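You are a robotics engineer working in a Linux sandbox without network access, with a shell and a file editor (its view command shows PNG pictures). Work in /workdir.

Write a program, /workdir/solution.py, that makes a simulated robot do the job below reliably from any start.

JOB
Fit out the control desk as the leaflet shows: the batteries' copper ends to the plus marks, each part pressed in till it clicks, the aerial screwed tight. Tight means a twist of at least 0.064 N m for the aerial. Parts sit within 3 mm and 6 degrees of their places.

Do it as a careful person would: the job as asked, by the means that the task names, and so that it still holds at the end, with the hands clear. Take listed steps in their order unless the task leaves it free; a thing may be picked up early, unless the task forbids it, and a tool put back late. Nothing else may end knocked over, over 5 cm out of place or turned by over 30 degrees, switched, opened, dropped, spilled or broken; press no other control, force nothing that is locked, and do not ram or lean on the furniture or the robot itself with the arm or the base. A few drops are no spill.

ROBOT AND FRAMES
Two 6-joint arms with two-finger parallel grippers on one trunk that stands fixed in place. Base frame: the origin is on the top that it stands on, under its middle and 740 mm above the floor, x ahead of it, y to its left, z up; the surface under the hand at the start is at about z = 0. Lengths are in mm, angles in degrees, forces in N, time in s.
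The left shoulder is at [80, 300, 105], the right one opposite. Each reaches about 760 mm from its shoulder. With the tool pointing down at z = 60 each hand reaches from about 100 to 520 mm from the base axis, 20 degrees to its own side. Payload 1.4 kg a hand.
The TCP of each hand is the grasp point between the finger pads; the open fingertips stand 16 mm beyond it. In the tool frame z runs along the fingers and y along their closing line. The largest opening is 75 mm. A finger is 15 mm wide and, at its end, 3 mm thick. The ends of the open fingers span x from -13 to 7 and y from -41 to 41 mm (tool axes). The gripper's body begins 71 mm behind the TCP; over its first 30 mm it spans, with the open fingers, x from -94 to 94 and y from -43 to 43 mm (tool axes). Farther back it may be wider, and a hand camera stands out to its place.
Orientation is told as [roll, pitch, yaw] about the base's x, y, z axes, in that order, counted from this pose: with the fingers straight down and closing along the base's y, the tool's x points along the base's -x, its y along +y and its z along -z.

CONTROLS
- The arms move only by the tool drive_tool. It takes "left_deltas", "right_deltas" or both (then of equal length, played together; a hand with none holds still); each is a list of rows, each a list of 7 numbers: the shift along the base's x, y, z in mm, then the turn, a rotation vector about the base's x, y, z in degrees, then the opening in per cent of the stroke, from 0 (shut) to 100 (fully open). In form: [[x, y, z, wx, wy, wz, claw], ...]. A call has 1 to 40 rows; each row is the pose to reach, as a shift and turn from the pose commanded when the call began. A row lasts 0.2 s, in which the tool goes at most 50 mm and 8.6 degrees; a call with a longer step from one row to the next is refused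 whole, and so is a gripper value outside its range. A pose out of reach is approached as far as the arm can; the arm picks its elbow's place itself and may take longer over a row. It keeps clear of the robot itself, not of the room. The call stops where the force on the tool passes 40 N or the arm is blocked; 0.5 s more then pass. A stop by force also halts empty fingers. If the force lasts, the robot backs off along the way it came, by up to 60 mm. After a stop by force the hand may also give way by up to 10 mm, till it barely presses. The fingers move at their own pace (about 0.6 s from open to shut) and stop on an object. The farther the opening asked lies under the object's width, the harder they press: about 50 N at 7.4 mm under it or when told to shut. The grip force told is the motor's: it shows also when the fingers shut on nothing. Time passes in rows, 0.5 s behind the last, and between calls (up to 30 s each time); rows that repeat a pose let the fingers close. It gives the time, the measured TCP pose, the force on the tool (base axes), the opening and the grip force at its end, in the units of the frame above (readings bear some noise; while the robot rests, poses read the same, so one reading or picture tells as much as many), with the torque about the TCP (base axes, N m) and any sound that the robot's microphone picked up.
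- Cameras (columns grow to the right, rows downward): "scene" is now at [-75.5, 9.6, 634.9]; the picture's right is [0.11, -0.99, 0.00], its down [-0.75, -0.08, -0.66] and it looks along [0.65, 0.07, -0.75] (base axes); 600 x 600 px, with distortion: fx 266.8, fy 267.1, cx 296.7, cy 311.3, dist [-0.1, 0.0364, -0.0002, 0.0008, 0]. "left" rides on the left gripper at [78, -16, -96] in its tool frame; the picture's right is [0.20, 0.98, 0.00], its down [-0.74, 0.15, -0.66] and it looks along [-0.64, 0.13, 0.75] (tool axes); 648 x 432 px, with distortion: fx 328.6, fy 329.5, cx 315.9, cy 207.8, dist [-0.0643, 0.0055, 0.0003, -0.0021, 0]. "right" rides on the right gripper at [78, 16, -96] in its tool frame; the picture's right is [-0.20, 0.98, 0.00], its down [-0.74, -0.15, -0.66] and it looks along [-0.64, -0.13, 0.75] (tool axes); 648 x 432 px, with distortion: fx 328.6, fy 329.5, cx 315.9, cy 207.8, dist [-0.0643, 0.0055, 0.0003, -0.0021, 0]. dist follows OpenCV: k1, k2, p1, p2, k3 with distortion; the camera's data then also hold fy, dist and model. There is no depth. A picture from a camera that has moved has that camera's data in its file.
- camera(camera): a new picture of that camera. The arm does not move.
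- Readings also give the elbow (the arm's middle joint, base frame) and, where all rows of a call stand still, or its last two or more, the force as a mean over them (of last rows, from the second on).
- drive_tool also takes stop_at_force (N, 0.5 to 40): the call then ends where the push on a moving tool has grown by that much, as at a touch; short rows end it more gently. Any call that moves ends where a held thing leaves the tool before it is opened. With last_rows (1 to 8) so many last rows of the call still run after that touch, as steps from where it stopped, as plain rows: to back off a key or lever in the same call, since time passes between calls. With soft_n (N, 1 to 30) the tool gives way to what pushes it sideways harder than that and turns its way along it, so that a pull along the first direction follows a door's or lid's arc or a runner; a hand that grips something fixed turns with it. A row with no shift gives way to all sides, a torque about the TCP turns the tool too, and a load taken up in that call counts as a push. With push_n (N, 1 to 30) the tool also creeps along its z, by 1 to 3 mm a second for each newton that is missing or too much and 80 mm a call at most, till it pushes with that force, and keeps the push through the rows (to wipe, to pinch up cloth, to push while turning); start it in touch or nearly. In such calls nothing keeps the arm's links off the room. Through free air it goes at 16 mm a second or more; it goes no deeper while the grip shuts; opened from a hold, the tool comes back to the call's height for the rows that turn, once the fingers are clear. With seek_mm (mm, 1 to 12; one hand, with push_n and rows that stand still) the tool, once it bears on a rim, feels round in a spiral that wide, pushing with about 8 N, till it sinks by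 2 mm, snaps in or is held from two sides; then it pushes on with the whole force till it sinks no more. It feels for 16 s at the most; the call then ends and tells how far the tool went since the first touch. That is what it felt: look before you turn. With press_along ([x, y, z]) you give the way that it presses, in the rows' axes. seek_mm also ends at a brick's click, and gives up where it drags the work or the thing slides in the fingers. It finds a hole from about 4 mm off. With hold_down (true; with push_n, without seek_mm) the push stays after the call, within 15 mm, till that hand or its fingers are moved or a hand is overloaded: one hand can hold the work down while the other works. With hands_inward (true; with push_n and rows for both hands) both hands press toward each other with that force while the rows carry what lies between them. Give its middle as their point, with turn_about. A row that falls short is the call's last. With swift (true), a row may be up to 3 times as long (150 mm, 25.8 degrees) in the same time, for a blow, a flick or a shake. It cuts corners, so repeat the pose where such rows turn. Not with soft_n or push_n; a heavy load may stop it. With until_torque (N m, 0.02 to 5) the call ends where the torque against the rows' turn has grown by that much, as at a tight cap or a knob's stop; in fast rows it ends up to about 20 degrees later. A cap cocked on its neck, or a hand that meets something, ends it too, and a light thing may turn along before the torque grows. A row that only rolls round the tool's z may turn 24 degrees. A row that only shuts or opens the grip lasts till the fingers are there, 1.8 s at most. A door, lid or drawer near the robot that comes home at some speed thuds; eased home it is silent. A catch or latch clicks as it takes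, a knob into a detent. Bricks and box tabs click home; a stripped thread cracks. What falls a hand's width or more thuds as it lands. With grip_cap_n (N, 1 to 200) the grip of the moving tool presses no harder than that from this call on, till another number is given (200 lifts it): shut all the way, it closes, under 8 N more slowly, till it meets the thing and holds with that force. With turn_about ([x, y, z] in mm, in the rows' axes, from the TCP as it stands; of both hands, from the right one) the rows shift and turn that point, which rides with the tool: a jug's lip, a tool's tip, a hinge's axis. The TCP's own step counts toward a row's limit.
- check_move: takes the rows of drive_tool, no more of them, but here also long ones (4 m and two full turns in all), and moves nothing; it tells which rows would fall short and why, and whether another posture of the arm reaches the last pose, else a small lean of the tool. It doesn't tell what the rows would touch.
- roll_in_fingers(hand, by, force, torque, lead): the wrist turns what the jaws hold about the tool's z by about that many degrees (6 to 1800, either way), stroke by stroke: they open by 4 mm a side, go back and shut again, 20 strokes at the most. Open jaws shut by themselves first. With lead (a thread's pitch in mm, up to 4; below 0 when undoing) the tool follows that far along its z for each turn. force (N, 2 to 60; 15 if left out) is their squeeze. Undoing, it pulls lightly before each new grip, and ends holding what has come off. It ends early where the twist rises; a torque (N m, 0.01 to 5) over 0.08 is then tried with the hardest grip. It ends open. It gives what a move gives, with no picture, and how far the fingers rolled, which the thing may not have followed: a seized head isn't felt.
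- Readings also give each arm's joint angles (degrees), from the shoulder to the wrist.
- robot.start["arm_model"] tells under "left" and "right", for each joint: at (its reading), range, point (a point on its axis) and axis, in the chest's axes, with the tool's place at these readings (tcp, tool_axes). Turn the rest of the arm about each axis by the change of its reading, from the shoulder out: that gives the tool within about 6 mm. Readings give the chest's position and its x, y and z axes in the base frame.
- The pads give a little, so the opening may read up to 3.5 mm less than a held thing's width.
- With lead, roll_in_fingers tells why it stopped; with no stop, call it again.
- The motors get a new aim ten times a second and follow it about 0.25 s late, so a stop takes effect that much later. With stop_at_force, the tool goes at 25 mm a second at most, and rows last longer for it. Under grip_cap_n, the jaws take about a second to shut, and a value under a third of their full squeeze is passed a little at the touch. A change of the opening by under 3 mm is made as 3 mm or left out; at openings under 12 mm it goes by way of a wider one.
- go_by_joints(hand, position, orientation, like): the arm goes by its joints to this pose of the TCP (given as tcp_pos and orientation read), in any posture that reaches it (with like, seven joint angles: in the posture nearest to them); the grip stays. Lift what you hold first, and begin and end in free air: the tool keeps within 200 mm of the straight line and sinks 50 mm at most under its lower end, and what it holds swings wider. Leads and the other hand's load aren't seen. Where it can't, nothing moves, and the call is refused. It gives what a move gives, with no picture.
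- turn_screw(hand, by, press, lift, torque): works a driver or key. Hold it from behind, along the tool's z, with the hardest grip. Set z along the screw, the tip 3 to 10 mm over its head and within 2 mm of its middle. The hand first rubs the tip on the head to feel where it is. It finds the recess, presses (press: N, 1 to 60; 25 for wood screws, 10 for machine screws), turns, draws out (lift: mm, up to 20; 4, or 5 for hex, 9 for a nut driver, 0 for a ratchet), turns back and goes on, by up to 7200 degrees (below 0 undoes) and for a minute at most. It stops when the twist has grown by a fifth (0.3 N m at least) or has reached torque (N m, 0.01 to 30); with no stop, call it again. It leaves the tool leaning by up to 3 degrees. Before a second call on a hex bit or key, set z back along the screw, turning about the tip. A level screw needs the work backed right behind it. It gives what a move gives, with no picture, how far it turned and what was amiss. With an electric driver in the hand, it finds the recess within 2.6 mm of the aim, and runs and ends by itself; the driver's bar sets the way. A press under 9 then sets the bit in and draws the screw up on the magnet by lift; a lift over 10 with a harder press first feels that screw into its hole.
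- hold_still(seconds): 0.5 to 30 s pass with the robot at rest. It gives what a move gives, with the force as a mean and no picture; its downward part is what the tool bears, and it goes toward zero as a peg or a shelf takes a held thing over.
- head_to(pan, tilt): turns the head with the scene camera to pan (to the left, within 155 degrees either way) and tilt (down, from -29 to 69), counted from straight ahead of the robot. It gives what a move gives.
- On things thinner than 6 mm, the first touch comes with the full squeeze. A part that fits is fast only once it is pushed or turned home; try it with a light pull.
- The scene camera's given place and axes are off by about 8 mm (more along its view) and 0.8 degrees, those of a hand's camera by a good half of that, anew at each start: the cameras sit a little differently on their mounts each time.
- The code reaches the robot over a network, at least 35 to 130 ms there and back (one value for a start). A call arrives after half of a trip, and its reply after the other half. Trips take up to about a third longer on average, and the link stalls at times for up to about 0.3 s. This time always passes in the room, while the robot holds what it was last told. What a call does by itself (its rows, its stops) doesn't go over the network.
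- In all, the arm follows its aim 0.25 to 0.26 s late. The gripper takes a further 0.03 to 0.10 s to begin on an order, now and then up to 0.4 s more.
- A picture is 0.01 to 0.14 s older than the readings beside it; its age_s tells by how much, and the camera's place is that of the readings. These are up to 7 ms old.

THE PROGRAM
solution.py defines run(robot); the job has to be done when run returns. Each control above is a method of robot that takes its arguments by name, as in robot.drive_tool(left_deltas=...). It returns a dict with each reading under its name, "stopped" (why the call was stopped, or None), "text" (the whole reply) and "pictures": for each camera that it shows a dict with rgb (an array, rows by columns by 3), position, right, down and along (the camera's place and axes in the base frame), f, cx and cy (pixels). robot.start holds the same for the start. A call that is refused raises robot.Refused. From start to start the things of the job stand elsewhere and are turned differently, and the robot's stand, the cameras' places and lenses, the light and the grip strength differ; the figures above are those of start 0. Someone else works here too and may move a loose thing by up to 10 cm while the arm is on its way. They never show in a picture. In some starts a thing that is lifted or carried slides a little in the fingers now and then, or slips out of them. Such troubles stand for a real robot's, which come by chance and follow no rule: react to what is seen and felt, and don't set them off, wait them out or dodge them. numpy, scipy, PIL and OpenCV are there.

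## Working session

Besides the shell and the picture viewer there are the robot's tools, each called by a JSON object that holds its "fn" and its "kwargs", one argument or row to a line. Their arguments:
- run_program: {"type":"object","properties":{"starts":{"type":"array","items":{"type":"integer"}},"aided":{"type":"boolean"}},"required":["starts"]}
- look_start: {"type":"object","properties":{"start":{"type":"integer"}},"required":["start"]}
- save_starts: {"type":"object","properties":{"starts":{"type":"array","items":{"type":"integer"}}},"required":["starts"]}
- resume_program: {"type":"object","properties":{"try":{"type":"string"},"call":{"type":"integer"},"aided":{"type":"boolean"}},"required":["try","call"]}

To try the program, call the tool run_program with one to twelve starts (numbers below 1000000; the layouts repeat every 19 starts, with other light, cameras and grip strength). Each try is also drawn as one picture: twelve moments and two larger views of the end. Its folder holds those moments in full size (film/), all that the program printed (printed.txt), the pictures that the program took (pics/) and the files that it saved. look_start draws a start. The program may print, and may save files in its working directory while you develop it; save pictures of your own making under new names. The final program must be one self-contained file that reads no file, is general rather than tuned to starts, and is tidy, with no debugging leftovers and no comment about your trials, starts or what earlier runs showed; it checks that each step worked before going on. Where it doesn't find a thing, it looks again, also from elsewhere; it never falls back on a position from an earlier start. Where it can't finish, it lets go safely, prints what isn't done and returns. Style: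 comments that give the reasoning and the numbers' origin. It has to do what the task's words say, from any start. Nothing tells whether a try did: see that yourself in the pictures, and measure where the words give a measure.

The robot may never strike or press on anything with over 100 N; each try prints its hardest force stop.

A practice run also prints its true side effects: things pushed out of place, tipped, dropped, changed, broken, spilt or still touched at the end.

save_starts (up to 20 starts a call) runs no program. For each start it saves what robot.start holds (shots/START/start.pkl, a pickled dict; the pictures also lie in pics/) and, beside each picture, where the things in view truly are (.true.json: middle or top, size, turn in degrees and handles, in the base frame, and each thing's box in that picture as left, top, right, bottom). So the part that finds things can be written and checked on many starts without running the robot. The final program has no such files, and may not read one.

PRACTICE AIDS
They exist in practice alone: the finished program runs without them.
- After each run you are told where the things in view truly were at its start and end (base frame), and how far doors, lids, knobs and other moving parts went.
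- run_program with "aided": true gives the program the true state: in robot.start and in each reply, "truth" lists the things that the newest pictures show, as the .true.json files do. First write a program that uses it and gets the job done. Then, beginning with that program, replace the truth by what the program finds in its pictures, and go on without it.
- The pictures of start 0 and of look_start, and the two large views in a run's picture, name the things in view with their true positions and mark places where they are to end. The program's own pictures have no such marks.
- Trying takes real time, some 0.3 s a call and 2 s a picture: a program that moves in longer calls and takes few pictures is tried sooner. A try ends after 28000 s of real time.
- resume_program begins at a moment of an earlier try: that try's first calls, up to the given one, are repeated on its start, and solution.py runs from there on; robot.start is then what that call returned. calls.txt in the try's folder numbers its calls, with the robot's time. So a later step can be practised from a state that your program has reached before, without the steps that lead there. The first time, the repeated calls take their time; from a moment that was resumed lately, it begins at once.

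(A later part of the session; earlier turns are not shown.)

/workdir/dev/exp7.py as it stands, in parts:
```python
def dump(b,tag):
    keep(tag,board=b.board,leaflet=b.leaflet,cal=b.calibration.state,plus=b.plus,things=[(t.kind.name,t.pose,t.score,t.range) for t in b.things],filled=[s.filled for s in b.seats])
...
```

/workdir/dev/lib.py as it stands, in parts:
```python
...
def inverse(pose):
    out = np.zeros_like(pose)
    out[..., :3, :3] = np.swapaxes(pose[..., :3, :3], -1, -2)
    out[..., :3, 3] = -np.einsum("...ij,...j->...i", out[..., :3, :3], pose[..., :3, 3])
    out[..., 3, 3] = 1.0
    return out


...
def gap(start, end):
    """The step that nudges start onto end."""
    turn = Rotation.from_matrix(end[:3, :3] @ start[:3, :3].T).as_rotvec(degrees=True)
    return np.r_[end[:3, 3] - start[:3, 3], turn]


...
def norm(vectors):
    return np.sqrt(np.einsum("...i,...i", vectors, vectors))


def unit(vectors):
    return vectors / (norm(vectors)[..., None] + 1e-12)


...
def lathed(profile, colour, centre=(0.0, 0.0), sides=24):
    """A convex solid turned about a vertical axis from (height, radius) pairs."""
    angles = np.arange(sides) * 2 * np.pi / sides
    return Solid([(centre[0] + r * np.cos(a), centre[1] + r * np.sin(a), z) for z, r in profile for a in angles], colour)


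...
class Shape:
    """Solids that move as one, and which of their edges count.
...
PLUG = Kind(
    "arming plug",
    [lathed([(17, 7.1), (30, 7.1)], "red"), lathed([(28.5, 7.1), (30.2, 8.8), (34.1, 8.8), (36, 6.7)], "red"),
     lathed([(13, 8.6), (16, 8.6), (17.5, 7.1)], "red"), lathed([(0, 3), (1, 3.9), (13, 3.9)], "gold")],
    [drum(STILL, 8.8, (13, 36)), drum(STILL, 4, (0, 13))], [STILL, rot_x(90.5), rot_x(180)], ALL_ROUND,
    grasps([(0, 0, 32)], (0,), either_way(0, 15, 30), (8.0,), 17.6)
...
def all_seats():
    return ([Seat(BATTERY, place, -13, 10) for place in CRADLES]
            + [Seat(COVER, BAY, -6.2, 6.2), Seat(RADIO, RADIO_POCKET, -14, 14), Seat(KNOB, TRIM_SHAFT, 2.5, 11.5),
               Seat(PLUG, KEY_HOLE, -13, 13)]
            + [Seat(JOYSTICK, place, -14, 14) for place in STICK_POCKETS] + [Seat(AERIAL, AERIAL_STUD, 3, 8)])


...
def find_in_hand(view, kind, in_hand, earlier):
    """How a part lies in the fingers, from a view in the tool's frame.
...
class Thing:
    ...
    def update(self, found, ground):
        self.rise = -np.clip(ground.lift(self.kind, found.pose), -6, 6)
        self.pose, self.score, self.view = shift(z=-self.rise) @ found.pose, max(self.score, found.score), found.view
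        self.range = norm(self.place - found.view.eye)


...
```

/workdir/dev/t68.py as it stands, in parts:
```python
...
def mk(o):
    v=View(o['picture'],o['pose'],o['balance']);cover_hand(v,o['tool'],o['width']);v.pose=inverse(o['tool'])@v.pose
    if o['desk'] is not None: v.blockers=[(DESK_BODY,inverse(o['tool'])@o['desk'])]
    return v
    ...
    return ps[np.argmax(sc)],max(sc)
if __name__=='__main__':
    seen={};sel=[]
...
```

```bash
cd /workdir/dev; cat > t72.py <<'E'
from t68 import *
import lib,itertools as it
local=[s for s in all_seats() if s.kind is PLUG][0].local
class Near(Shape):
    def edges(self,eye):
        e=Shape.edges(self,eye)
        lid=(e.colours=='any')&(e.points[:,2]>self.lid)
        far=np.sum((eye-e.points)[:,:2]*unit(e.points[:,:2]),1)<self.margin*norm(eye)
        return e[~(lid&far)]
def kind(cap=8.5,lid=7.7,ch=1,col=8.95,near=None,pin=4.3,tip=-0.2):
    k=copy.copy(PLUG)
    solids=[lathed([(16, 7.0), (30, 7.0)], "red"), lathed([(28.6, 7.0), (30.2, cap), (35.8-ch, cap), (35.8, lid)], "red"),
     lathed([(13, col), (16.2, col)], "red"), lathed([(tip, 3.3), (tip+1, pin), (13, pin)], "gold")]
    k.shape=Shape(solids);k.held=Shape(solids,lid=True) if near is None else Near(solids,lid=True);k.held.margin=near
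    return k
VAR={'old':PLUG,'new':kind(),'near':kind(near=-0.05),'tight':kind(cap=8.35,lid=7.85,ch=1.2),'tnear':kind(cap=8.35,lid=7.85,ch=1.2,near=-0.05)}
if __name__=='__main__':
  names=sys.argv[1].split(',');res={}
  for key,seq in it.groupby(D,lambda o:(o['run'],o['g'])):
    seq=list(seq)
    if seq[0]['hold']==7 and 0: continue
    V=[mk(o) for o in seq]
    for name in names:
        k=VAR[name];ih=inverse(PLUG.holds[seq[0]['hold']]);earlier=[]
        for o,v in zip(seq,V):
            ih,score,moved=find_in_hand(v,k,ih,earlier);earlier=[v] if moved else earlier+[v]
            res.setdefault((o['run'],o['n']),{})[name]=(ih,score,moved)
  pickle.dump(res,open(f'/tmp/plug_{names[0]}.pkl','wb'))
E
(python3 t72.py old,new,tnear > /tmp/a.log 2>&1 &  python3 t72.py near,tight > /tmp/b.log 2>&1; wait); cat /tmp/a.log /tmp/b.log
cat > t73.py <<'E'
from t72 import *
res={}
for f in glob.glob('/tmp/plug_*.pkl'):
    for a,b in pickle.load(open(f,'rb')).items(): res.setdefault(a,{}).update(b)
names=sys.argv[1].split(',');E={n:[] for n in names}
for o in D:
    if any(t.startswith('touch') for t in o['tags']) and 'SNAP' in o['tags'] or any(t.startswith('chance') and float(t.split()[1])>0.6 for t in o['tags']):
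        line=f"{o['run'][1:3]}_{o['run'][9:]} {o['n']:3d} h{o['hold']} "
        for n in names:
            ih,s,m=res[o['run'],o['n']][n];g=gap(o['desk']@local,o['tool']@ih);E[n].append((o['hold'],norm(g[:2]),norm(g[3:5]),s))
            line+='| %4.1f %4.1f %4.1f t%3.0f s%.2f'%(*g[:3],norm(g[3:5]),s)
        print(line)
for n in names:
    e=np.array(E[n]);print(n,*[np.round(np.median(e[m,1:],0),2).tolist() for m in (e[:,0]==8,e[:,0]==7,e[:,0]<7)],'moved',np.mean([r[n][2] for r in res.values()]).round(2),'score',np.mean([r[n][1] for r in res.values()]).round(2))
E
python3 t73.py old,new,near,tight,tnear
```

```text
Still running in the background as job /tmp/bash_jobs.1000/2fb70b4d175c (pid 11300).
```

```bash
cat /tmp/bash_jobs.1000/2fb70b4d175c/stdout; ps aux | grep t72 | head; ls /tmp/plug_*
```

```text
agent    11524  0.0  0.0   4320  2664 ?        S    18:26   0:00 grep t72
/tmp/plug_near.pkl
```

```bash
cat /tmp/bash_jobs.1000/2fb70b4d175c/stdout /tmp/bash_jobs.1000/2fb70b4d175c/stderr
```

```text
18_40  61 h8 | -0.8 -1.0  9.7 t  1 s0.62| -0.7 -1.1  6.8 t  2 s0.78| -0.8 -1.1  6.4 t  2 s0.79| -0.7 -0.9  6.6 t  2 s0.81| -0.8 -1.0  6.6 t  2 s0.80
18_43  72 h8 | -2.3 -8.8  9.1 t 16 s0.50| -0.1 -0.6  8.3 t  1 s0.58|  0.1 -0.4  8.1 t  2 s0.62|  0.2  0.0  8.8 t  3 s0.54|  0.0 -0.4  9.0 t  2 s0.64
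18_45  71 h7 |  0.7 -0.2  8.1 t  2 s0.77|  0.7 -0.0  8.2 t  2 s0.86|  0.7 -0.0  8.2 t  2 s0.86|  0.7 -0.1  8.2 t  2 s0.88|  0.7 -0.1  8.2 t  2 s0.88
18_47  78 h7 |  2.1  1.5  5.6 t  2 s0.82|  2.5  1.3  5.6 t  1 s0.90|  2.5  1.3  5.6 t  1 s0.90|  2.5  1.4  5.6 t  1 s0.91|  2.5  1.4  5.6 t  1 s0.91
18_47  85 h7 |  1.3  0.6 10.2 t  3 s0.70|  2.0  1.9 10.4 t  4 s0.85|  2.0  1.9 10.4 t  4 s0.85|  1.3  0.9 10.3 t  3 s0.81|  1.3  0.9 10.3 t  3 s0.81
18_47  94 h7 |  2.2  0.9  5.5 t  2 s0.66|  2.0  0.7  5.4 t  0 s0.76|  2.0  0.7  5.4 t  0 s0.76|  1.9  0.7  5.4 t  0 s0.76|  1.9  0.7  5.4 t  0 s0.76
18_47 101 h7 |  0.4 -1.2  5.3 t  6 s0.70|  0.6  0.4  5.8 t  0 s0.68|  0.6  0.4  5.8 t  0 s0.68|  0.9  1.3  5.8 t  1 s0.67|  0.9  1.3  5.8 t  1 s0.67
18_47 104 h7 | -0.5 -1.0 -0.1 t  6 s0.73|  0.0  0.5  0.1 t  4 s0.57|  0.0  0.5  0.1 t  4 s0.57| -0.1  0.2 -0.1 t  5 s0.80| -0.1  0.2 -0.1 t  5 s0.80
18_48  88 h8 |  0.3  0.2 10.7 t  2 s0.62|  0.3  0.2  8.7 t  1 s0.76| -0.5  1.0  5.9 t  1 s0.80| -0.1  0.4  8.8 t  0 s0.84| -0.1  0.4  8.7 t  0 s0.81
18_49 115 h8 | -0.1 -0.2 10.3 t  2 s0.61|  0.1  0.1  8.6 t  1 s0.75|  0.2  0.3  8.3 t  1 s0.75| -0.1 -0.0  7.9 t  1 s0.78|  0.1  0.3  8.2 t  2 s0.75
18_51  84 h0 |  0.0  2.1  8.5 t  1 s0.46|  0.1  0.1  4.9 t  2 s0.48|  0.2 -0.1  4.7 t  2 s0.50|  0.1 -0.1  4.8 t  2 s0.32|  0.1 -0.1  4.8 t  2 s0.32
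18_53  92 h8 | -0.1  0.0 13.0 t  3 s0.52|  0.1 -0.1 10.3 t  0 s0.71|  0.1  0.0 10.4 t  0 s0.68|  0.1 -0.2  9.9 t  0 s0.76|  0.1 -0.3 10.3 t  1 s0.69
18_54  73 h2 | -1.7  0.1  7.7 t  3 s0.57|  1.2 -0.2  4.2 t  2 s0.74|  0.9 -0.1  4.4 t  2 s0.73|  0.9 -0.3  3.9 t  2 s0.74|  0.9 -0.3  3.9 t  2 s0.74
18_55 128 h2 |  0.1 -0.8  9.0 t  2 s0.72|  0.3 -0.1  8.3 t  2 s0.72|  0.3 -0.1  8.3 t  2 s0.72|  0.7 -0.1  7.8 t  1 s0.66|  0.7 -0.1  7.8 t  1 s0.66
18_56  79 h7 | -0.6 -0.1  5.6 t  1 s0.65| -0.6 -0.4  5.9 t  3 s0.74| -0.6 -0.4  5.9 t  3 s0.74|  0.6  0.1  6.0 t  4 s0.73|  0.6  0.1  6.0 t  4 s0.73
18_56  81 h7 |  1.5  1.4  3.9 t  2 s0.68|  1.8  1.3  4.2 t  2 s0.79|  1.8  1.3  4.2 t  2 s0.79|  2.9  1.8  4.2 t  2 s0.74|  2.9  1.8  4.2 t  2 s0.74
19_57  89 h7 |  2.8  0.5  8.7 t  5 s0.75|  1.5  0.4  8.7 t  4 s0.87|  1.5  0.4  8.7 t  4 s0.87|  1.4  0.2  8.6 t  3 s0.86|  1.4  0.2  8.6 t  3 s0.86
19_60  74 h1 | -1.0  0.8  7.2 t  7 s0.26| -0.2 -0.4  7.0 t  2 s0.73| -0.2 -0.3  7.3 t  2 s0.69| -0.2 -0.4  6.5 t  3 s0.75| -0.1 -0.7  6.1 t  3 s0.76
19_63 106 h8 |  0.1 -0.2 10.3 t  0 s0.49|  0.2  0.1  6.8 t  3 s0.74|  0.2 -0.5  7.6 t  3 s0.75|  0.2 -0.5  7.5 t  4 s0.79|  0.1 -0.6  7.0 t  4 s0.78
19_65  88 h4 |  2.5 -4.1 10.2 t 10 s0.57|  0.1  0.5  9.1 t  1 s0.73|  0.2  0.5  9.4 t  1 s0.80|  0.2  0.6  8.5 t  2 s0.77|  0.2  0.6  7.8 t  2 s0.74
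19_67 155 h7 |  0.2 -0.3  5.3 t  1 s0.74|  0.7 -0.2  5.4 t  1 s0.82|  0.7 -0.2  5.4 t  1 s0.82|  0.3 -0.4  5.7 t  1 s0.88|  0.3 -0.4  5.7 t  1 s0.88
19_68 119 h8 | -0.1 -0.5 10.6 t  2 s0.53| -0.2 -0.4  7.3 t  5 s0.62| -0.2 -0.8  7.2 t  4 s0.73| -0.0 -0.1  7.5 t  6 s0.70| -0.2 -0.7  7.4 t  4 s0.76
19_68 131 h7 |  1.8 -1.7  5.4 t  3 s0.65|  1.4 -1.4  5.5 t  2 s0.69|  1.4 -1.4  5.5 t  2 s0.69|  1.6 -1.6  5.6 t  3 s0.71|  1.6 -1.6  5.6 t  3 s0.71
19_71 112 h1 | -0.6 -0.7  9.9 t  0 s0.58| -0.6 -1.0  6.5 t  2 s0.76| -0.6 -1.1  6.3 t  3 s0.74| -0.5 -1.2  6.4 t  3 s0.73| -0.6 -1.2  6.7 t  2 s0.75
19_74 139 h2 | -0.5 -0.8  7.9 t  1 s0.81|  0.8  0.6  5.8 t  2 s0.73|  0.8  0.6  5.8 t  2 s0.73|  1.3  0.8  4.9 t  2 s0.81|  1.3  0.8  4.9 t  2 s0.81
19_75 109 h8 | -0.7  0.8 10.1 t  1 s0.55| -0.7  0.9  7.2 t  3 s0.72| -0.7  0.8  6.5 t  3 s0.77| -0.7  0.8  6.7 t  4 s0.82| -0.8  0.8  6.6 t  4 s0.79
20_57  74 h7 |  1.6  0.7  6.0 t  1 s0.76|  1.6  0.8  6.3 t  1 s0.88|  1.6  0.8  6.3 t  1 s0.88|  1.6  0.8  6.2 t  1 s0.89|  1.6  0.8  6.2 t  1 s0.89
20_58  69 h2 | -0.9 -1.0 10.2 t  1 s0.65|  0.3  0.5  8.0 t  1 s0.72|  0.3  0.5  8.0 t  1 s0.72|  0.1  0.2  8.4 t  1 s0.53|  0.1  0.2  8.4 t  1 s0.53
20_61  71 h0 | -0.2  1.0  5.8 t  0 s0.47|  0.9 -0.4  2.5 t  2 s0.65|  0.5  0.0  3.5 t  2 s0.58|  0.5 -0.0  3.6 t  2 s0.44|  0.5 -0.0  3.6 t  2 s0.44
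20_67  98 h8 |  0.3  0.4 11.9 t  1 s0.42|  0.5 -0.1 10.6 t  3 s0.67|  0.6 -0.2  9.9 t  3 s0.66|  0.5  0.1 10.2 t  3 s0.68|  0.4  0.0 10.8 t  2 s0.69
20_68  62 h8 | -0.6 -0.6  9.1 t  2 s0.50|  0.2  0.0  9.2 t  5 s0.73| -0.3 -1.2 12.2 t  2 s0.67|  0.3  0.8  9.3 t  6 s0.77|  0.3  0.5  9.1 t  6 s0.72
20_69 110 h2 | -1.8 -0.8  8.3 t  1 s0.76|  1.4  1.0  7.0 t  6 s0.61|  1.4  1.0  7.0 t  6 s0.61| -0.9 -0.4  7.5 t  2 s0.41| -0.9 -0.4  7.5 t  2 s0.41
21_76  73 h7 |  2.1  0.2  8.1 t  0 s0.72|  2.0  0.7  8.3 t  2 s0.78|  2.0  0.7  8.3 t  2 s0.78|  2.2  0.7  8.3 t  2 s0.78|  2.2  0.7  8.3 t  2 s0.78
21_77  78 h8 |  0.4 -0.3 12.7 t  1 s0.68|  0.4 -0.8  8.9 t  2 s0.78|  0.4 -1.1  7.4 t  2 s0.80|  0.3 -0.6  8.2 t  3 s0.83|  0.3 -0.9  7.9 t  2 s0.81
21_79  72 h1 |  0.3  1.6 10.5 t  0 s0.51|  0.3  1.5  8.1 t  2 s0.75|  0.4  1.2  6.4 t  2 s0.71|  0.4  1.3  5.9 t  3 s0.76|  0.3  1.2  7.2 t  2 s0.79
21_80  70 h0 | -0.2  0.6  6.7 t  1 s0.42| -0.0  0.1  4.9 t  1 s0.63| -0.1  0.3  4.9 t  2 s0.59| -0.2  0.4  4.4 t  3 s0.50| -0.2  0.4  4.4 t  3 s0.50
21_81  89 h8 |  0.5 -2.9 12.7 t  7 s0.56|  3.7 -9.3 15.5 t 20 s0.64|  3.9 -9.4 15.7 t 21 s0.63|  3.7 -9.0 16.4 t 20 s0.68|  2.1 -6.3 10.7 t 14 s0.62
21_81 105 h8 |  0.2 -0.2 14.7 t  1 s0.52|  0.5  0.1 11.4 t  4 s0.67|  0.4 -0.1 10.8 t  4 s0.70|  0.5  0.1 10.8 t  5 s0.73|  0.6  0.3 10.8 t  5 s0.71
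21_82  66 h8 |  0.4  0.2 11.9 t  0 s0.49|  0.5  0.3  9.6 t  3 s0.67|  1.0 -0.2  8.7 t  4 s0.61|  0.9 -0.2  9.3 t  4 s0.71|  0.9 -0.3  9.1 t  4 s0.67
21_83  76 h7 |  0.5  0.8  8.9 t  1 s0.83|  0.7  0.3  9.0 t  1 s0.84|  0.7  0.3  9.0 t  1 s0.84|  0.2  0.2  8.9 t  1 s0.84|  0.2  0.2  8.9 t  1 s0.84
21_84  67 h2 | -0.1 -1.1  8.1 t  0 s0.74|  0.9  0.3  5.9 t  2 s0.74|  0.9  0.3  5.9 t  2 s0.74|  1.1  0.5  5.4 t  3 s0.76|  1.1  0.5  5.4 t  3 s0.76
21_85  73 h7 |  3.2  2.6  5.8 t  4 s0.78|  2.2  1.6  5.7 t  3 s0.87|  2.2  1.6  5.7 t  3 s0.87|  2.2  1.6  5.7 t  3 s0.87|  2.2  1.6  5.7 t  3 s0.87
21_85  81 h7 |  1.7  1.5  6.1 t  2 s0.67|  2.4  2.4  6.1 t  3 s0.84|  2.4  2.4  6.1 t  3 s0.84|  2.4  2.4  6.1 t  3 s0.84|  2.4  2.4  6.1 t  3 s0.84
21_85  84 h7 |  0.8  0.8  5.2 t  3 s0.75|  1.4  1.4  5.2 t  2 s0.84|  1.4  1.4  5.2 t  2 s0.84|  1.4  1.5  5.2 t  2 s0.85|  1.4  1.5  5.2 t  2 s0.85
21_86 135 h8 | -1.1 -0.0  9.7 t  1 s0.44| -1.1  0.3  9.1 t  2 s0.57| -1.0  0.1  8.8 t  1 s0.59| -1.0 -0.2  9.1 t  1 s0.65| -1.0  0.1  8.4 t  2 s0.60
21_87  66 h8 |  0.1 -0.3 12.8 t  1 s0.60| -0.2 -0.7  8.8 t  1 s0.76| -0.2 -0.6  8.3 t  2 s0.76| -0.3 -0.5  8.5 t  2 s0.79| -0.2 -0.5  8.4 t  2 s0.78
old [0.49, 1.2, 0.53] [1.74, 2.37, 0.73] [1.3, 0.78, 0.57] moved 0.5 score 0.57
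new [0.57, 2.3, 0.71] [1.96, 1.87, 0.84] [0.95, 2.11, 0.73] moved 0.48 score 0.7
near [0.93, 2.04, 0.72] [1.96, 1.87, 0.84] [0.54, 2.11, 0.72] moved 0.5 score 0.71
tight [0.59, 2.75, 0.77] [1.8, 2.27, 0.84] [0.72, 2.4, 0.73] moved 0.47 score 0.74
tnear [0.66, 2.3, 0.74] [1.8, 2.27, 0.84] [0.72, 2.3, 0.74] moved 0.5 score 0.72
```

```bash
cd /workdir/dev; cat > t74.py <<'E'
from t72 import *
res={}
for f in glob.glob('/tmp/plug_*.pkl'):
    for a,b in pickle.load(open(f,'rb')).items(): res.setdefault(a,{}).update(b)
names=sys.argv[1].split(',');last=None
for o in D:
    if any(t.startswith('touch') for t in o['tags']) and o['hold']!=7 and (o['run'][:3]=='021' or o['run'][:3]=='020' or o['run'].endswith(('63','67','68','71'))):
        line=f"{o['run'][1:3]}_{o['run'][9:]} {o['n']:3d} h{o['hold']} "
        for n in names:
            ih,s,m=res[o['run'],o['n']][n];g=gap(o['desk']@local,o['tool']@ih)
            line+='| %4.1f %4.1f %4.1f t%3.0f s%.2f'%(*g[:3],norm(g[3:5]),s)
        print(line,'SNAP'*('SNAP' in o['tags']))
E
python3 t74.py new,near,tnear
```

```text
19_63  79 h8 |  0.4  0.1 11.5 t  3 s0.60|  0.1  0.4 10.9 t  2 s0.63| -0.1  0.4 10.5 t  3 s0.64 
19_63  81 h8 |  0.4 -0.0 11.8 t  3 s0.60|  0.1  0.4 11.1 t  2 s0.55| -0.1  0.6 10.9 t  2 s0.51 
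19_63  83 h8 |  0.4 -0.1 12.4 t  3 s0.61|  0.1  0.4 11.7 t  2 s0.57| -0.2  0.6 11.5 t  2 s0.57 
19_63  85 h8 |  0.5 -3.3 16.2 t  4 s0.63|  0.2 -2.9 15.5 t  3 s0.60| -0.0 -2.7 15.4 t  3 s0.63 
19_63  87 h8 |  0.5 -0.1 11.9 t  4 s0.62|  0.2  0.3 11.3 t  3 s0.50| -0.0  0.6 11.4 t  3 s0.52 
19_63  89 h8 |  0.4 -2.4 16.2 t  4 s0.63|  0.1 -2.0 15.5 t  3 s0.57| -0.1 -1.8 15.8 t  3 s0.67 
19_63  91 h8 |  0.5 -0.1  9.7 t  3 s0.62|  0.2  0.1  9.3 t  3 s0.52| -0.1  0.3  9.4 t  3 s0.60 
19_63  99 h8 |  0.1  0.4  9.8 t  3 s0.65|  0.1 -0.3 10.9 t  4 s0.70|  0.0  0.1  9.8 t  4 s0.69 
19_63 102 h8 |  0.0  0.3  9.8 t  3 s0.69|  0.1 -0.3 10.8 t  4 s0.71|  0.1 -0.2  9.8 t  4 s0.74 
19_63 104 h8 |  0.2 -0.5 12.8 t  3 s0.75|  0.3 -1.0 13.7 t  4 s0.72|  0.2 -0.7 12.7 t  4 s0.77 
19_63 106 h8 |  0.2  0.1  6.8 t  3 s0.74|  0.2 -0.5  7.6 t  3 s0.75|  0.1 -0.6  7.0 t  4 s0.78 
19_67  99 h8 |  0.8  0.4  9.4 t  3 s0.70|  2.2 -4.0 11.7 t  9 s0.73|  1.2 -0.7  9.4 t  5 s0.69 
19_67 102 h8 |  0.8 -0.0 10.6 t  3 s0.60|  2.1 -4.0 12.6 t  9 s0.72|  1.2 -1.1 11.0 t  5 s0.64 
19_67 104 h8 |  0.8 -0.3 11.1 t  4 s0.68|  2.0 -4.0 13.0 t  9 s0.72|  1.1 -1.1 11.4 t  5 s0.69 
19_67 106 h8 |  1.0 -0.8 11.1 t  4 s0.69|  2.1 -4.3 13.4 t  9 s0.71|  1.2 -1.1 11.9 t  4 s0.68 
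19_67 108 h8 |  0.9 -0.6 11.1 t  4 s0.69|  2.0 -4.2 13.3 t  9 s0.73|  1.1 -1.3 12.1 t  5 s0.66 
19_67 110 h8 |  0.9 -0.8 11.6 t  5 s0.73|  2.0 -4.2 13.4 t 10 s0.70|  1.1 -1.2 12.1 t  5 s0.68 
19_67 112 h8 |  0.8 -0.8 10.8 t  4 s0.73|  1.9 -4.4 12.7 t  9 s0.69|  0.9 -1.2 11.4 t  4 s0.66 
19_67 130 h8 | -0.1  0.4  9.0 t  3 s0.70| -0.1  0.6  9.0 t  3 s0.66| -0.1  0.5  9.3 t  3 s0.69 
19_67 133 h8 |  0.0 -0.1  9.9 t  3 s0.67|  0.2 -0.2 10.2 t  3 s0.62|  0.2 -0.1 10.3 t  3 s0.67 
19_67 135 h8 |  0.1 -0.0 11.1 t  2 s0.53|  0.3 -0.2 11.2 t  3 s0.50|  0.2 -0.1 11.6 t  2 s0.49 
19_67 137 h8 |  0.3 -0.4  9.6 t  3 s0.55|  0.5 -0.8  9.5 t  4 s0.59| -2.0  8.8 11.1 t 14 s0.72 
19_67 140 h8 |  0.1 -1.4 14.4 t  2 s0.62|  0.6 -2.9 15.8 t  4 s0.52| -1.9  6.7 17.3 t 14 s0.70 
19_67 142 h8 | -0.1  0.6 10.4 t  3 s0.66|  0.5 -0.9 11.4 t  5 s0.55| -2.1  8.8 12.8 t 13 s0.70 
19_67 144 h8 | -0.0  0.5  9.8 t  2 s0.57|  0.6 -1.2 10.5 t  5 s0.48| -2.0  8.4 11.9 t 14 s0.72 
19_68  85 h8 |  0.4 -0.3  8.9 t  4 s0.71|  0.4 -0.1  8.3 t  5 s0.67|  0.5 -0.0  8.8 t  5 s0.68 
19_68  97 h8 | -0.6 12.8 19.0 t 27 s0.38|  0.8 -12.6 18.1 t 20 s0.39|  1.0 -15.8 18.5 t 27 s0.63 
19_68  99 h8 | -0.5 14.6 18.7 t 27 s0.34|  0.9 -11.7 18.7 t 23 s0.62|  1.2 -13.9 18.1 t 27 s0.68 
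19_68 101 h8 | -0.6 15.1 17.6 t 23 s0.36|  0.8 -11.3 18.8 t 26 s0.66|  1.1 -13.4 18.2 t 30 s0.69 
19_68 103 h8 | -0.5 14.5 16.9 t 24 s0.37|  0.9 -12.2 18.7 t 26 s0.65|  1.3 -14.3 18.2 t 30 s0.70 
19_68 105 h8 | -0.6 14.0 16.8 t 23 s0.35|  0.8 -12.4 19.0 t 27 s0.65|  1.2 -14.4 17.9 t 30 s0.64 
19_68 107 h8 | -1.5 14.3 16.8 t 23 s0.34| -0.1 -12.0 18.9 t 27 s0.62|  0.3 -14.1 17.8 t 31 s0.65 
19_68 109 h8 |  1.9 14.5 16.4 t 22 s0.33|  3.2 -12.0 19.1 t 28 s0.71|  3.6 -13.6 17.7 t 30 s0.54 
19_68 117 h8 | -0.2 -0.2 11.2 t  3 s0.73| -0.2 -0.3 10.9 t  3 s0.75| -0.2 -0.2 11.2 t  4 s0.78 
19_68 119 h8 | -0.2 -0.4  7.3 t  5 s0.62| -0.2 -0.8  7.2 t  4 s0.73| -0.2 -0.7  7.4 t  4 s0.76 
19_71 108 h1 |  0.6  0.6 11.0 t  2 s0.80|  0.6  0.6 10.8 t  2 s0.75|  0.6  0.6 11.0 t  2 s0.78 
19_71 110 h1 |  0.7  0.0 10.4 t  3 s0.78|  0.6  0.3 10.0 t  3 s0.76|  0.6  0.2 10.3 t  3 s0.79 
19_71 112 h1 | -0.6 -1.0  6.5 t  2 s0.76| -0.6 -1.1  6.3 t  3 s0.74| -0.6 -1.2  6.7 t  2 s0.75 
20_58  67 h2 |  0.9  2.5 12.8 t  1 s0.44|  0.9  2.5 12.8 t  1 s0.44|  0.7  2.3 13.1 t  1 s0.40 
20_58  69 h2 |  0.3  0.5  8.0 t  1 s0.72|  0.3  0.5  8.0 t  1 s0.72|  0.1  0.2  8.4 t  1 s0.53 SNAP
20_61  71 h0 |  0.9 -0.4  2.5 t  2 s0.65|  0.5  0.0  3.5 t  2 s0.58|  0.5 -0.0  3.6 t  2 s0.44 SNAP
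20_67  98 h8 |  0.5 -0.1 10.6 t  3 s0.67|  0.6 -0.2  9.9 t  3 s0.66|  0.4  0.0 10.8 t  2 s0.69 SNAP
20_68  62 h8 |  0.2  0.0  9.2 t  5 s0.73| -0.3 -1.2 12.2 t  2 s0.67|  0.3  0.5  9.1 t  6 s0.72 SNAP
20_69 108 h2 |  0.9  0.0 15.6 t  3 s0.59|  0.9  0.0 15.6 t  3 s0.59|  1.3  0.2 15.1 t  3 s0.60 
20_69 110 h2 |  1.4  1.0  7.0 t  6 s0.61|  1.4  1.0  7.0 t  6 s0.61| -0.9 -0.4  7.5 t  2 s0.41 
21_77  76 h8 |  0.2 -0.8 12.8 t  4 s0.82|  0.2 -1.2 11.8 t  4 s0.80|  0.3 -1.3 12.3 t  4 s0.77 
21_77  78 h8 |  0.4 -0.8  8.9 t  2 s0.78|  0.4 -1.1  7.4 t  2 s0.80|  0.3 -0.9  7.9 t  2 s0.81 SNAP
21_79  68 h1 |  0.5  1.4 11.7 t  2 s0.75|  0.6  1.1  9.8 t  3 s0.63|  0.5  1.0 10.6 t  2 s0.77 
21_79  70 h1 | -1.0 -1.2 16.4 t  2 s0.79| -0.8 -1.7 14.5 t  2 s0.74| -0.9 -1.6 15.4 t  2 s0.82 
21_79  72 h1 |  0.3  1.5  8.1 t  2 s0.75|  0.4  1.2  6.4 t  2 s0.71|  0.3  1.2  7.2 t  2 s0.79 SNAP
21_80  70 h0 | -0.0  0.1  4.9 t  1 s0.63| -0.1  0.3  4.9 t  2 s0.59| -0.2  0.4  4.4 t  3 s0.50 SNAP
21_81  71 h8 |  0.1 -0.4 12.9 t  6 s0.67| -0.0 -0.6 11.5 t  6 s0.64|  0.1 -0.4 11.9 t  7 s0.67 
21_81  73 h8 |  1.3  1.5 15.2 t  7 s0.63|  1.4  1.6 13.7 t  8 s0.67|  1.3  1.7 14.1 t  8 s0.65 
21_81  75 h8 |  6.5  9.3 16.6 t 23 s0.69|  6.6  9.4 15.1 t 23 s0.68|  6.6  9.5 15.5 t 24 s0.67 
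21_81  87 h8 | -0.3  1.9 13.7 t  5 s0.47| -0.1  1.7 13.9 t  4 s0.63| -2.6  6.3 11.0 t 11 s0.67 
21_81  89 h8 |  3.7 -9.3 15.5 t 20 s0.64|  3.9 -9.4 15.7 t 21 s0.63|  2.1 -6.3 10.7 t 14 s0.62 
21_81 101 h8 |  2.6  2.8 14.7 t  8 s0.66|  2.6  2.6 14.1 t  8 s0.71|  2.8  2.9 14.1 t  9 s0.70 
21_81 103 h8 |  1.6  3.3 14.6 t  9 s0.66|  1.6  3.1 14.0 t  8 s0.71|  1.8  3.4 14.0 t  9 s0.70 
21_81 105 h8 |  0.5  0.1 11.4 t  4 s0.67|  0.4 -0.1 10.8 t  4 s0.70|  0.6  0.3 10.8 t  5 s0.71 SNAP
21_82  66 h8 |  0.5  0.3  9.6 t  3 s0.67|  1.0 -0.2  8.7 t  4 s0.61|  0.9 -0.3  9.1 t  4 s0.67 SNAP
21_84  67 h2 |  0.9  0.3  5.9 t  2 s0.74|  0.9  0.3  5.9 t  2 s0.74|  1.1  0.5  5.4 t  3 s0.76 SNAP
21_86  76 h8 |  1.0 -0.7 12.8 t  8 s0.70|  0.8 -0.4 11.8 t  8 s0.71|  1.0 -0.9 11.9 t  9 s0.73 
21_86  78 h8 |  1.0 -1.1 10.9 t  5 s0.68|  0.8 -0.4  9.7 t  4 s0.65|  1.1 -1.1  9.7 t  5 s0.69 
21_86  80 h8 |  1.4 -2.7 11.1 t  6 s0.75|  0.7 -0.2  9.9 t  3 s0.62|  1.4 -2.6 10.6 t  7 s0.78 
21_86  82 h8 |  0.4  0.4 11.4 t  2 s0.59|  0.7 -0.6 11.7 t  3 s0.60|  1.4 -3.0 12.4 t  7 s0.63 
21_86  84 h8 |  1.8 -9.0 16.9 t 16 s0.64|  1.9 -8.8 16.4 t 16 s0.68|  1.8 -8.5 16.4 t 16 s0.63 
21_86  86 h8 |  2.6 -10.8 17.0 t 20 s0.63|  2.6 -10.8 16.6 t 20 s0.72|  2.5 -10.6 16.7 t 20 s0.69 
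21_86  88 h8 |  0.9 -10.1 16.8 t 20 s0.64|  0.9 -10.2 16.4 t 20 s0.73|  0.9 -10.0 16.5 t 20 s0.68 
21_86  95 h8 |  0.7 -3.3 15.2 t  8 s0.78|  1.0  5.3 16.5 t  8 s0.67|  0.8 -4.0 16.0 t  9 s0.75 
21_86  97 h8 |  0.4 -4.2 15.2 t  8 s0.79|  0.7  4.4 17.0 t  8 s0.68|  0.5 -4.8 16.1 t  9 s0.84 
21_86  99 h8 |  0.2 -4.6 15.1 t 10 s0.84|  0.5  4.5 16.9 t  8 s0.73|  0.2 -4.7 16.0 t 10 s0.85 
21_86 101 h8 | -0.3 -5.1 15.2 t  9 s0.83|  0.0  4.0 17.2 t  9 s0.74| -0.3 -5.2 16.1 t  8 s0.86 
21_86 103 h8 |  0.3 -3.4 14.9 t  9 s0.82|  0.5  5.8 16.9 t  8 s0.69|  0.2 -3.3 15.8 t  9 s0.86 
21_86 105 h8 |  1.0 -4.7 15.2 t  9 s0.83|  1.1  4.4 17.4 t  8 s0.71|  0.9 -4.7 16.0 t  9 s0.84 
21_86 107 h8 |  2.2 -4.8 15.3 t  9 s0.84|  2.3  4.3 17.7 t  8 s0.71|  2.1 -4.8 16.1 t  9 s0.85 
21_86 114 h8 |  2.3 -7.6 18.1 t 18 s0.74| -0.3  1.4 15.3 t  1 s0.75|  2.4 -7.6 17.4 t 18 s0.83 
21_86 116 h8 |  3.5 -10.5 18.0 t 18 s0.70|  0.2  1.0 15.0 t  3 s0.81|  3.5 -10.6 17.5 t 18 s0.77 
21_86 118 h8 |  3.3 -9.1 17.8 t 18 s0.71|  0.5  0.6 14.2 t  0 s0.77|  3.2 -9.2 17.6 t 19 s0.72 
21_86 120 h8 |  2.6 -10.2 17.8 t 20 s0.69| -0.6  0.7 13.9 t  1 s0.73|  2.5 -10.3 17.6 t 20 s0.72 
21_86 122 h8 |  2.8 -10.9 17.9 t 21 s0.69| -0.5 -0.0 13.7 t  0 s0.63|  2.7 -11.0 17.6 t 21 s0.72 
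21_86 124 h8 |  4.7 -11.2 18.0 t 20 s0.66|  1.1  1.4 14.7 t  3 s0.79|  4.6 -11.3 17.7 t 21 s0.68 
21_86 126 h8 |  3.1 -12.3 17.8 t 21 s0.67| -0.2 -1.6 13.9 t  1 s0.59|  3.1 -12.9 17.5 t 22 s0.71 
21_86 133 h8 |  1.0  2.9 15.9 t  2 s0.56|  1.1  2.5 15.6 t  1 s0.63|  1.1  2.5 15.4 t  1 s0.58 
21_86 135 h8 | -1.1  0.3  9.1 t  2 s0.57| -1.0  0.1  8.8 t  1 s0.59| -1.0  0.1  8.4 t  2 s0.60 SNAP
21_87  66 h8 | -0.2 -0.7  8.8 t  1 s0.76| -0.2 -0.6  8.3 t  2 s0.76| -0.2 -0.5  8.4 t  2 s0.78 SNAP
```

```bash
cd /workdir/dev; awk '/PLAN arming/{f=1} /PLAN joy/{f=0} f' ../runs/021_start85/dev.txt | cut -c1-210 | sed -n '18,135p'
```

```text
   load [0. 0. 0. 0. 0. 0.] support 0.82 w 16.5 
  #343 drive r 4r [  0.   0. -27.   0.  -0.  -0.   0.] t 578.4 [ 392.4 -171.9   38.4] [ 1.9 -2.1 91.1] [ 0.3 -0.1  1.3] 16.5
  #344 drive r 1r [ 0.   0.  -2.5  0.   0.   0.   0. ] t 579.2 [ 392.3 -171.    35.8] [ 1.8 -2.1 91.2] [-2.1 -2.5 -0.9] 16.5
  #345 drive r 1r [ 0.   0.  -2.5  0.   0.   0.   0. ] t 580.0 [ 393.  -171.2   34.1] [ 1.8 -2.1 91.1] [0.1 0.2 0.4] 16.5
  #346 drive r 1r [ 0.   0.  -2.5  0.   0.   0.   0. ] t 580.8 [ 391.9 -171.3   31.6] [ 1.9 -2.1 91.1] [-0.5 -0.6  0.1] 16.5
  #347 drive r 1r [ 0.   0.  -2.5  0.   0.   0.   0. ] t 581.6 [ 392.3 -171.1   29. ] [ 1.8 -2.1 91.1] [-1.   0.   0.7] 16.5
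  #348 drive r 1r [ 0.   0.  -2.5  0.   0.   0.   0. ] t 582.4 [ 393.2 -171.6   27.9] [ 1.8 -2.2 91.1] [2.5 1.5 2.5] 16.5
  #349 drive r 1r [ 0.   0.  -2.5  0.   0.   0.   0. ] t 583.2 [ 393.1 -171.3   27.5] [ 1.8 -2.2 91.1] [-0.8  0.7  3.9] 16.5
   down [ 0.6 -0.6 -0.6 -0.2 -0.3 -0.3] as planned
  #350 drive r 1r [ 0.4 -0.5  6.5 -0.2 -0.3 -0.2  0. ] t 584.0 [ 393.3 -171.9   28.2] [ 1.7 -2.1 91. ] [2.5 2.1 0.9] 16.5
  #351 drive r 1r [ 0.   0.   0.   0.   0.   0.  34.7] t 585.1 [ 392.9 -171.2   28. ] [ 1.7 -2.1 91.1] [1.  0.9 0.2] 26.4
  #352 drive r 5r [-0.3 -1.1 44.9  0.  -0.  -0.  34.7] t 586.7 [ 391.6 -172.5   69.4] [ 2.1 -2.  91. ] [-2.4 -1.  -1.4] 26.4
  #353 pic 68 right
    found arming plug [ 396.1 -151.3   16.5] up [-0.  1.  0.] 0.79 ['arming plug']
PLAN arming plug [ 396.1 -151.3   17.8] right 7 85.33 False
  #354 drive r 22r [ -10.   -17.9   -2.    -1.2   50.8 -156.4   34.1] t 594.5 [ 382.1 -191.2   69.9] [  7.   32.8 -71. ] [ 5.6 -0.4 -0.8] 26.4
  #355 drive r 2r [ 10.3  -8.4  -0.6   2.4   7.6 -13.4  34.1] t 595.5 [ 392.8 -198.8   70.6] [ -1.2  36.6 -88.9] [ 4.1 -0.5  1.3] 26.4
  #356 pic 69 right
   hover arming plug [ 395.3 -150.5   17.7] moved [1.  0.6] cost 7.46 score 0.79 rise -3.8
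  #357 drive r 1r [-0.3  0.9 -3.7 -0.2  0.   0.6 34.1] t 596.6 [ 392.6 -198.    68.7] [ -1.2  36.6 -88.9] [-0.7  0.  -0.4] 26.4
  #358 drive r 2r [ -0.5  11.3 -16.8  -0.    0.1   0.   34.1] t 597.6 [ 392.  -187.4   51.6] [ -0.7  36.4 -88.5] [-0.3 -0.7  1.6] 26.4
  #359 drive r 2r [-0.1  4.9 -7.6  0.   0.2  0.  34.1] t 598.7 [ 392.  -182.9   43.8] [ -0.9  36.3 -88.6] [-0.5 -0.5  0.2] 26.4
  #360 drive r 2r [-0.1  5.2 -7.5  0.1  0.2  0.  34.1] t 599.7 [ 391.3 -176.4   35.9] [ -1.4  36.3 -88.8] [ 2.6 -1.5  0.2] 26.4
  #361 drive r 2r [ 0.3  4.1 -7.2  0.1  0.1 -0.  34.1] t 600.7 [ 393.1 -173.5   29.6] [ -1.7  36.6 -88.9] [-0.3 -0.5  1.4] 26.4
    ease miss [-1.3  0.9 -0.7 -0.1 -0.2 -0.1]
  #362 drive r 1r [0. 0. 0. 0. 0. 0. 0.] t 601.7 [ 392.6 -173.3   29.3] [ -1.7  36.6 -88.9] [ 1.3 -1.1  1.3] 16.5
  #363 drive r 6r [ 0.1 -1.1 37.2 -0.1 -0.2  0.1  0. ] t 603.5 [ 392.5 -173.4   60.6] [ -2.   36.6 -89.1] [-0.2  0.3 -1.4] 16.5
  #364 pic 70 right
   load [ 1.3 -0.6  3.   0.  -0.7 -0. ] support 0.77 w 16.5 moved
  #365 drive r 23r [-124.5  101.3   42.4  -40.6  -98.7   98.8    0. ] t 610.4 [266.8 -72.9 106.9] [  0.7 -52.4  40.9] [ 0.1 -1.6  2.4] 16.5
  #366 pic 71 right
   desk [ 0.6  0.2 -1.7 -0.4 -0.1 -0.5] 0.98 118.62
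   load [0. 0. 0. 0. 0. 0.] support 0.77 w 16.5 
   aim [ 0.  0. -0.]
  #367 drive r 2r [ 0.5  0.6 -8.1 -0.3 -0.2 -0.1  0. ] t 613.4 [268.2 -72.2  98.6] [ -0.1 -52.2  41.4] [ 0.4 -0.8  1.5] 16.5
  #368 drive r 2r [-0.1  0.6 -8.  -0.2 -0.2 -0.1  0. ] t 614.4 [267.5 -71.5  92. ] [ -0.2 -52.1  41.6] [ 1.6 -0.2  0.6] 16.5
    ease miss [ 0.3 -0.2 -1.3 -0.  -0.2 -0.3]
  #369 pic 72 right
   desk [ 0.   0.1 -0.9 -0.4 -0.3 -0.5] 0.89 127.87
   load [0. 0. 0. 0. 0. 0.] support 0.77 w 16.5 
  #370 drive r 1r [-0.1 -0.1 -2.9 -0.  -0.1 -0.1  0. ] t 617.8 [267.  -71.8  88.5] [ -0.2 -52.1  41.7] [ 1.6 -0.7  1.1] 16.5
  #371 drive r 1r [ 0.1  0.  -2.4 -0.  -0.2 -0.2  0. ] t 618.6 [267.2 -71.2  86.2] [ -0.7 -52.3  41.7] [ 0.2 -0.6  0.9] 16.5
  #372 drive r 1r [-0.1 -0.4 -2.8  0.  -0.   0.   0. ] t 619.4 [267.1 -71.4  84. ] [ -0.7 -52.4  41.7] [ 1.2 -0.3  2.2] 16.5
    ease miss [ 0.  -0.4 -0.6 -0.   0.1  0. ]
  #373 drive r 1r [ 0.   0.  -2.5  0.   0.   0.   0. ] t 620.2 [267.9 -71.8  81.5] [ -0.6 -52.4  41.6] [ 1.3  1.7 -1.4] 16.5
  #374 drive r 1r [ 0.   0.  -2.5  0.   0.   0.   0. ] t 621.0 [268.1 -70.5  80.2] [ -0.6 -52.8  41.6] [ 0.9 -0.7  1.3] 16.5
  #375 drive r 1r [ 0.   0.  -2.5  0.   0.   0.   0. ] t 621.8 [268.7 -70.4  78.7] [ -0.7 -52.9  41.6] [ 0.8 -0.1  1.2] 16.5
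  #376 drive r 1r [ 0.   0.  -2.5  0.   0.   0.   0. ] t 622.7 [268.1 -70.1  77.5] [ -0.8 -53.1  41.8] [-0.4 -1.5  2. ] 16.5
  #377 drive r 1r [ 0.   0.  -2.5  0.   0.   0.   0. ] t 623.5 [268.6 -70.4  76.4] [ -0.8 -53.3  41.8] [ 0.2 -1.4  3. ] 16.5
  #378 drive r 1r [ 0.   0.  -2.5  0.   0.   0.   0. ] t 624.3 [268.6 -70.3  74.4] [ -0.9 -53.3  41.8] [ 0.6 -0.3  3.1] 16.5
  #379 drive r 1r [ 0.   0.  -2.5  0.   0.   0.   0. ] t 625.1 [269.3 -68.7  73.5] [ -1.  -53.8  41.9] [-1.8 -2.6  3.5] 16.5
  #380 drive r 1r [ 0.   0.  -2.5  0.   0.   0.   0. ] t 625.9 [271.1 -69.   73.3] [ -1.  -54.3  41.7] [-3.7 -3.8  5.8] 16.5
  #381 check r 4r [-16.6 -18.9 -16.2  -5.4   4.7   0.3   0. ] t None !! every row is in reach
  #382 drive r 4r [-16.6 -18.9 -16.2  -5.4   4.7   0.3   0. ] t 627.5 [268.8 -70.3  73.2] [ -1.2 -53.1  42. ] [ 0.7 -0.6  4. ] 16.5
  #383 pic 73 right
   desk [-0.6 -0.5 -2.7 -0.7 -0.3 -0.4] 0.8 111.44
   load [-0.9 -0.   0.4 -0.  -2.3  0. ] support 0.77 w 16.5 moved
   touch [ 3.3  2.7  5.8  2.1 -2.5 -0.2] of 13 z 79.08
   chance 0.65
  #384 check r 4r [-25.9 -29.8 -32.4  -7.6   6.6   0.3   0. ] t None !! every row is in reach
  #385 drive r 4r [-25.9 -29.8 -32.4  -7.6   6.6   0.3   0. ] t 630.8 [266.8 -75.3  69.6] [ -1.8 -52.   42. ] [ 0.8  3.1 10.3] 16.5
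  #386 check r 4r [-32.8 -38.1 -31.4  -8.6   7.6   0.3   0. ] t None !! right hand would fall short: row 2, 3, 4 (row 2: the arm would meet the robot's body; short by 13.0 mm and 2.0 degrees; no clear posture r
  #387 drive r 4r [36.  41.4 44.6 10.9 -9.5 -0.5  0. ] t 632.3 [267.3 -72.3  72.2] [ -0.9 -52.6  41.3] [-2.7 -1.4  2.7] 16.5
  #388 drive r 4r [ 6.5  7.4 13.8  2.2 -1.9 -0.1  0. ] t 633.7 [267.9 -71.6  72.8] [ -1.  -52.5  41.6] [0.7 0.2 0.1] 16.5
  #389 pic 74 right
   desk [ 0.6 -0.2 -1.2 -0.5 -0.3 -0.6] 0.77 110.44
   load [-0.4  0.1  1.1  0.  -0.7 -0. ] support 0.75 w 16.5 moved
   pressed [ 2.1  1.6  3.7  2.  -2.6 -0.2]
  #390 drive r 4r [ 0.  -0.   0.6 -0.   0.   0.   0. ] t 635.5 [267.9 -71.6  72.8] [ -1.  -52.5  41.6] [ 0.1 -0.7 -0.3] 16.5
  #391 drive r 4r [-0.5 -0.3 15.3  0.1  0.1 -0.3  0. ] t 637.0 [263.6 -73.7  75.7] [ -0.7 -50.8  41.8] [ 2.   3.4 -5.4] 16.5
  #392 drive r 4r [-4.3 -2.1 22.6 -1.   1.4  0.4  0. ] t 638.4 [263.1 -74.2 107.3] [ -0.9 -50.7  41.9] [ 0.6  0.2 -0.9] 16.5
SETBACK the arming plug sticks in its socket
  #393 drive r 23r [ 127.9 -104.5  -41.5   45.2  100.9  -98.     0. ] t 644.4 [ 390.7 -178.9   69. ] [ -0.9  40.8 -90.5] [-5.   1.3  0.1] 16.5
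  #394 pic 75 right
   load [-1.6  0.1  1.9  0.  -4.8 -0. ] support 0.62 w 16.5 moved
  #395 drive r 4r [  0.   -0.  -26.1   0.   -0.   -0.    0. ] t 647.3 [ 391.3 -178.5   44.6] [ -0.9  40.8 -90.4] [-0.5 -0.9  0.9] 16.5
  #396 drive r 1r [ 0.   0.  -2.5  0.   0.   0.   0. ] t 648.1 [ 391.4 -178.7   42.4] [ -1.   40.8 -90.6] [ 0.  -0.1  0.9] 16.5
  #397 drive r 1r [ 0.   0.  -2.5  0.   0.   0.   0. ] t 648.9 [ 390.5 -178.4   39.2] [ -1.   40.8 -90.6] [-0.3  0.8  1. ] 16.5
  #398 drive r 1r [ 0.   0.  -2.5  0.   0.   0.   0. ] t 649.7 [ 390.8 -178.8   36.8] [ -1.1  40.8 -90.7] [-1.   0.6  0.6] 16.5
  #399 drive r 1r [ 0.   0.  -2.5  0.   0.   0.   0. ] t 650.5 [ 391.4 -179.4   33.6] [ -0.9  40.8 -90.5] [0.4 0.8 2. ] 16.5
  #400 drive r 1r [ 0.   0.  -2.5  0.   0.   0.   0. ] t 651.3 [ 391.7 -179.2   32. ] [ -0.9  40.8 -90.6] [-0.2 -0.1  1.1] 16.5
  #401 drive r 1r [ 0.   0.  -2.5  0.   0.   0.   0. ] t 652.1 [ 391.1 -178.5   30.7] [ -0.9  40.8 -90.6] [0.7 0.1 2.5] 16.5
  #402 drive r 1r [ 0.   0.  -2.5  0.   0.   0.   0. ] t 652.9 [ 390.8 -177.3   30.4] [ -1.   41.1 -90.5] [-1.3  0.1  2. ] 16.5
   down [-0.8  0.9 -6.3 -4.8 -0.3  0.3] as planned
  #403 drive r 1r [-0.8  0.9  4.9 -0.  -0.3  0.2  0. ] t 653.7 [ 390.4 -177.3   30.9] [ -0.9  41.2 -90.5] [ 4.  -2.  -0.4] 16.5
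  #404 drive r 1r [ 0.   0.   0.   0.   0.   0.  34.7] t 654.8 [ 390.7 -177.7   30.6] [ -0.9  41.2 -90.5] [ 0.  -0.3  1.8] 26.4
  #405 drive r 5r [  0.2 -28.   35.1   0.1  -0.1  -0.1  34.7] t 656.4 [ 389.7 -204.9   63.2] [ -1.6  41.6 -91. ] [-1.3  1.4 -2.1] 26.4
  #406 pic 76 right
    found arming plug [ 392.6 -153.7   14.5] up [-0.  1.  0.] 0.96 ['arming plug']
PLAN arming plug [ 392.6 -153.7   17.8] right 7 109.4 False
  #407 drive r 1r [-1.8  4.2  4.1 -4.4  0.4  0.8 34.1] t 660.0 [ 389.2 -201.2   67.7] [ -1.2  36.9 -90.2] [ 0.9 -0.1 -0.1] 26.4
  #408 pic 77 right
   hover arming plug [ 392.7 -152.    17.8] moved [1.7 0.1] cost 7.45 score 0.96 rise -3.52
  #409 drive r 1r [ 0.   1.8 -3.5 -0.1  0.  -0.1 34.1] t 661.2 [ 388.9 -200.5   66.6] [ -1.2  36.9 -90.2] [ 1.5 -0.9  0.7] 26.4
  #410 drive r 2r [ -0.3  11.4 -16.7  -0.    0.1   0.   34.1] t 662.2 [ 389.9 -189.5   52.8] [ -0.7  36.7 -89.9] [ 3.9 -2.3  1.3] 26.4
  #411 drive r 2r [-0.4  5.1 -7.9 -0.1  0.2  0.1 34.1] t 663.2 [ 388.5 -183.9   44.5] [ -1.1  36.7 -90. ] [ 1.7 -0.6  2.7] 26.4
  #412 drive r 2r [ 0.3  4.8 -7.7 -0.1  0.1  0.1 34.1] t 664.2 [ 387.9 -178.3   37.1] [ -1.5  36.4 -90.2] [-0.4 -1.1  0.2] 26.4
  #413 drive r 2r [ 0.4  4.4 -8.1  0.1  0.   0.1 34.1] t 665.2 [ 387.8 -174.5   27.9] [ -2.1  36.4 -90.2] [-3.5 -0.6  0.5] 26.4
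    ease miss [ 0.9  0.4  1.2  0.1 -0.5 -0.2]
  #414 drive r 1r [0. 0. 0. 0. 0. 0. 0.] t 666.2 [ 388.3 -174.4   28.1] [ -1.9  36.4 -90.1] [ 0.1 -1.   1. ] 16.5
  #415 drive r 6r [-1.  -0.7 37.2 -0.1  0.   0.   0. ] t 668.0 [ 386.9 -174.5   60.3] [ -2.5  36.4 -90.5] [ 0.5  0.1 -1. ] 16.5
  #416 pic 78 right
   load [ 0.7  0.5  0.7 -0.7 -0.1  0.9] support 0.78 w 16.5 moved
  #417 drive r 23r [-117.1  102.8   41.8  -30.6 -109.3  108.9    0. ] t 674.5 [270.4 -71.3 105.3] [  0.1 -53.9  56.4] [ 1.2 -0.7  2.2] 16.5
  #418 pic 79 right
   desk [-1.7  0.4 -1.2 -0.2 -0.2 -1.4] 0.94 117.88
   load [-0.3  0.   0.2 -0.  -1.   0. ] support 0.7 w 16.5 moved
   aim [ 0.  0. -0.]
  #419 drive r 2r [-1.7  0.1 -8.1 -0.8  0.  -0.6  0. ] t 676.9 [268.3 -72.2  97.4] [ -0.8 -53.1  56.7] [1.3 0.2 0.2] 16.5
  #420 drive r 2r [-1.4  0.7 -8.3 -0.7  0.  -0.8  0. ] t 678.1 [267.3 -71.7  88.5] [ -2.2 -52.2  57.3] [ 1.1 -0.8  1.1] 16.5
    ease miss [-0.3  0.5  0.5  0.5  0.3 -0.3]
  #421 pic 80 right
   desk [-1.6 -0.  -1.1 -0.3 -0.3 -1.5] 0.88 143.09
   load [ 0.3 -0.  -0.2 -0.   0.6  0. ] support 0.69 w 16.5 moved
  #422 drive r 1r [-0.1  0.  -2.4  0.3 -0.1 -0.1  0. ] t 680.2 [268.1 -71.3  87.1] [ -1.6 -52.5  56.5] [1.6 1.7 1.4] 16.5
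  #423 drive r 1r [-0.8 -0.2 -3.2  0.2 -0.2  0.   0. ] t 681.2 [267.1 -72.2  82.2] [ -1.7 -52.7  56.3] [-3.1 -1.5 -2.2] 16.5
  #424 drive r 1r [-0.1  0.5 -1.4  0.3 -0.2  0.1  0. ] t 682.1 [266.2 -71.   81.4] [ -1.8 -53.1  56.6] [ 0.8  0.3 -0.8] 16.5
    ease miss [ 0.8 -0.6 -0.2  0.   0.1  0. ]
```

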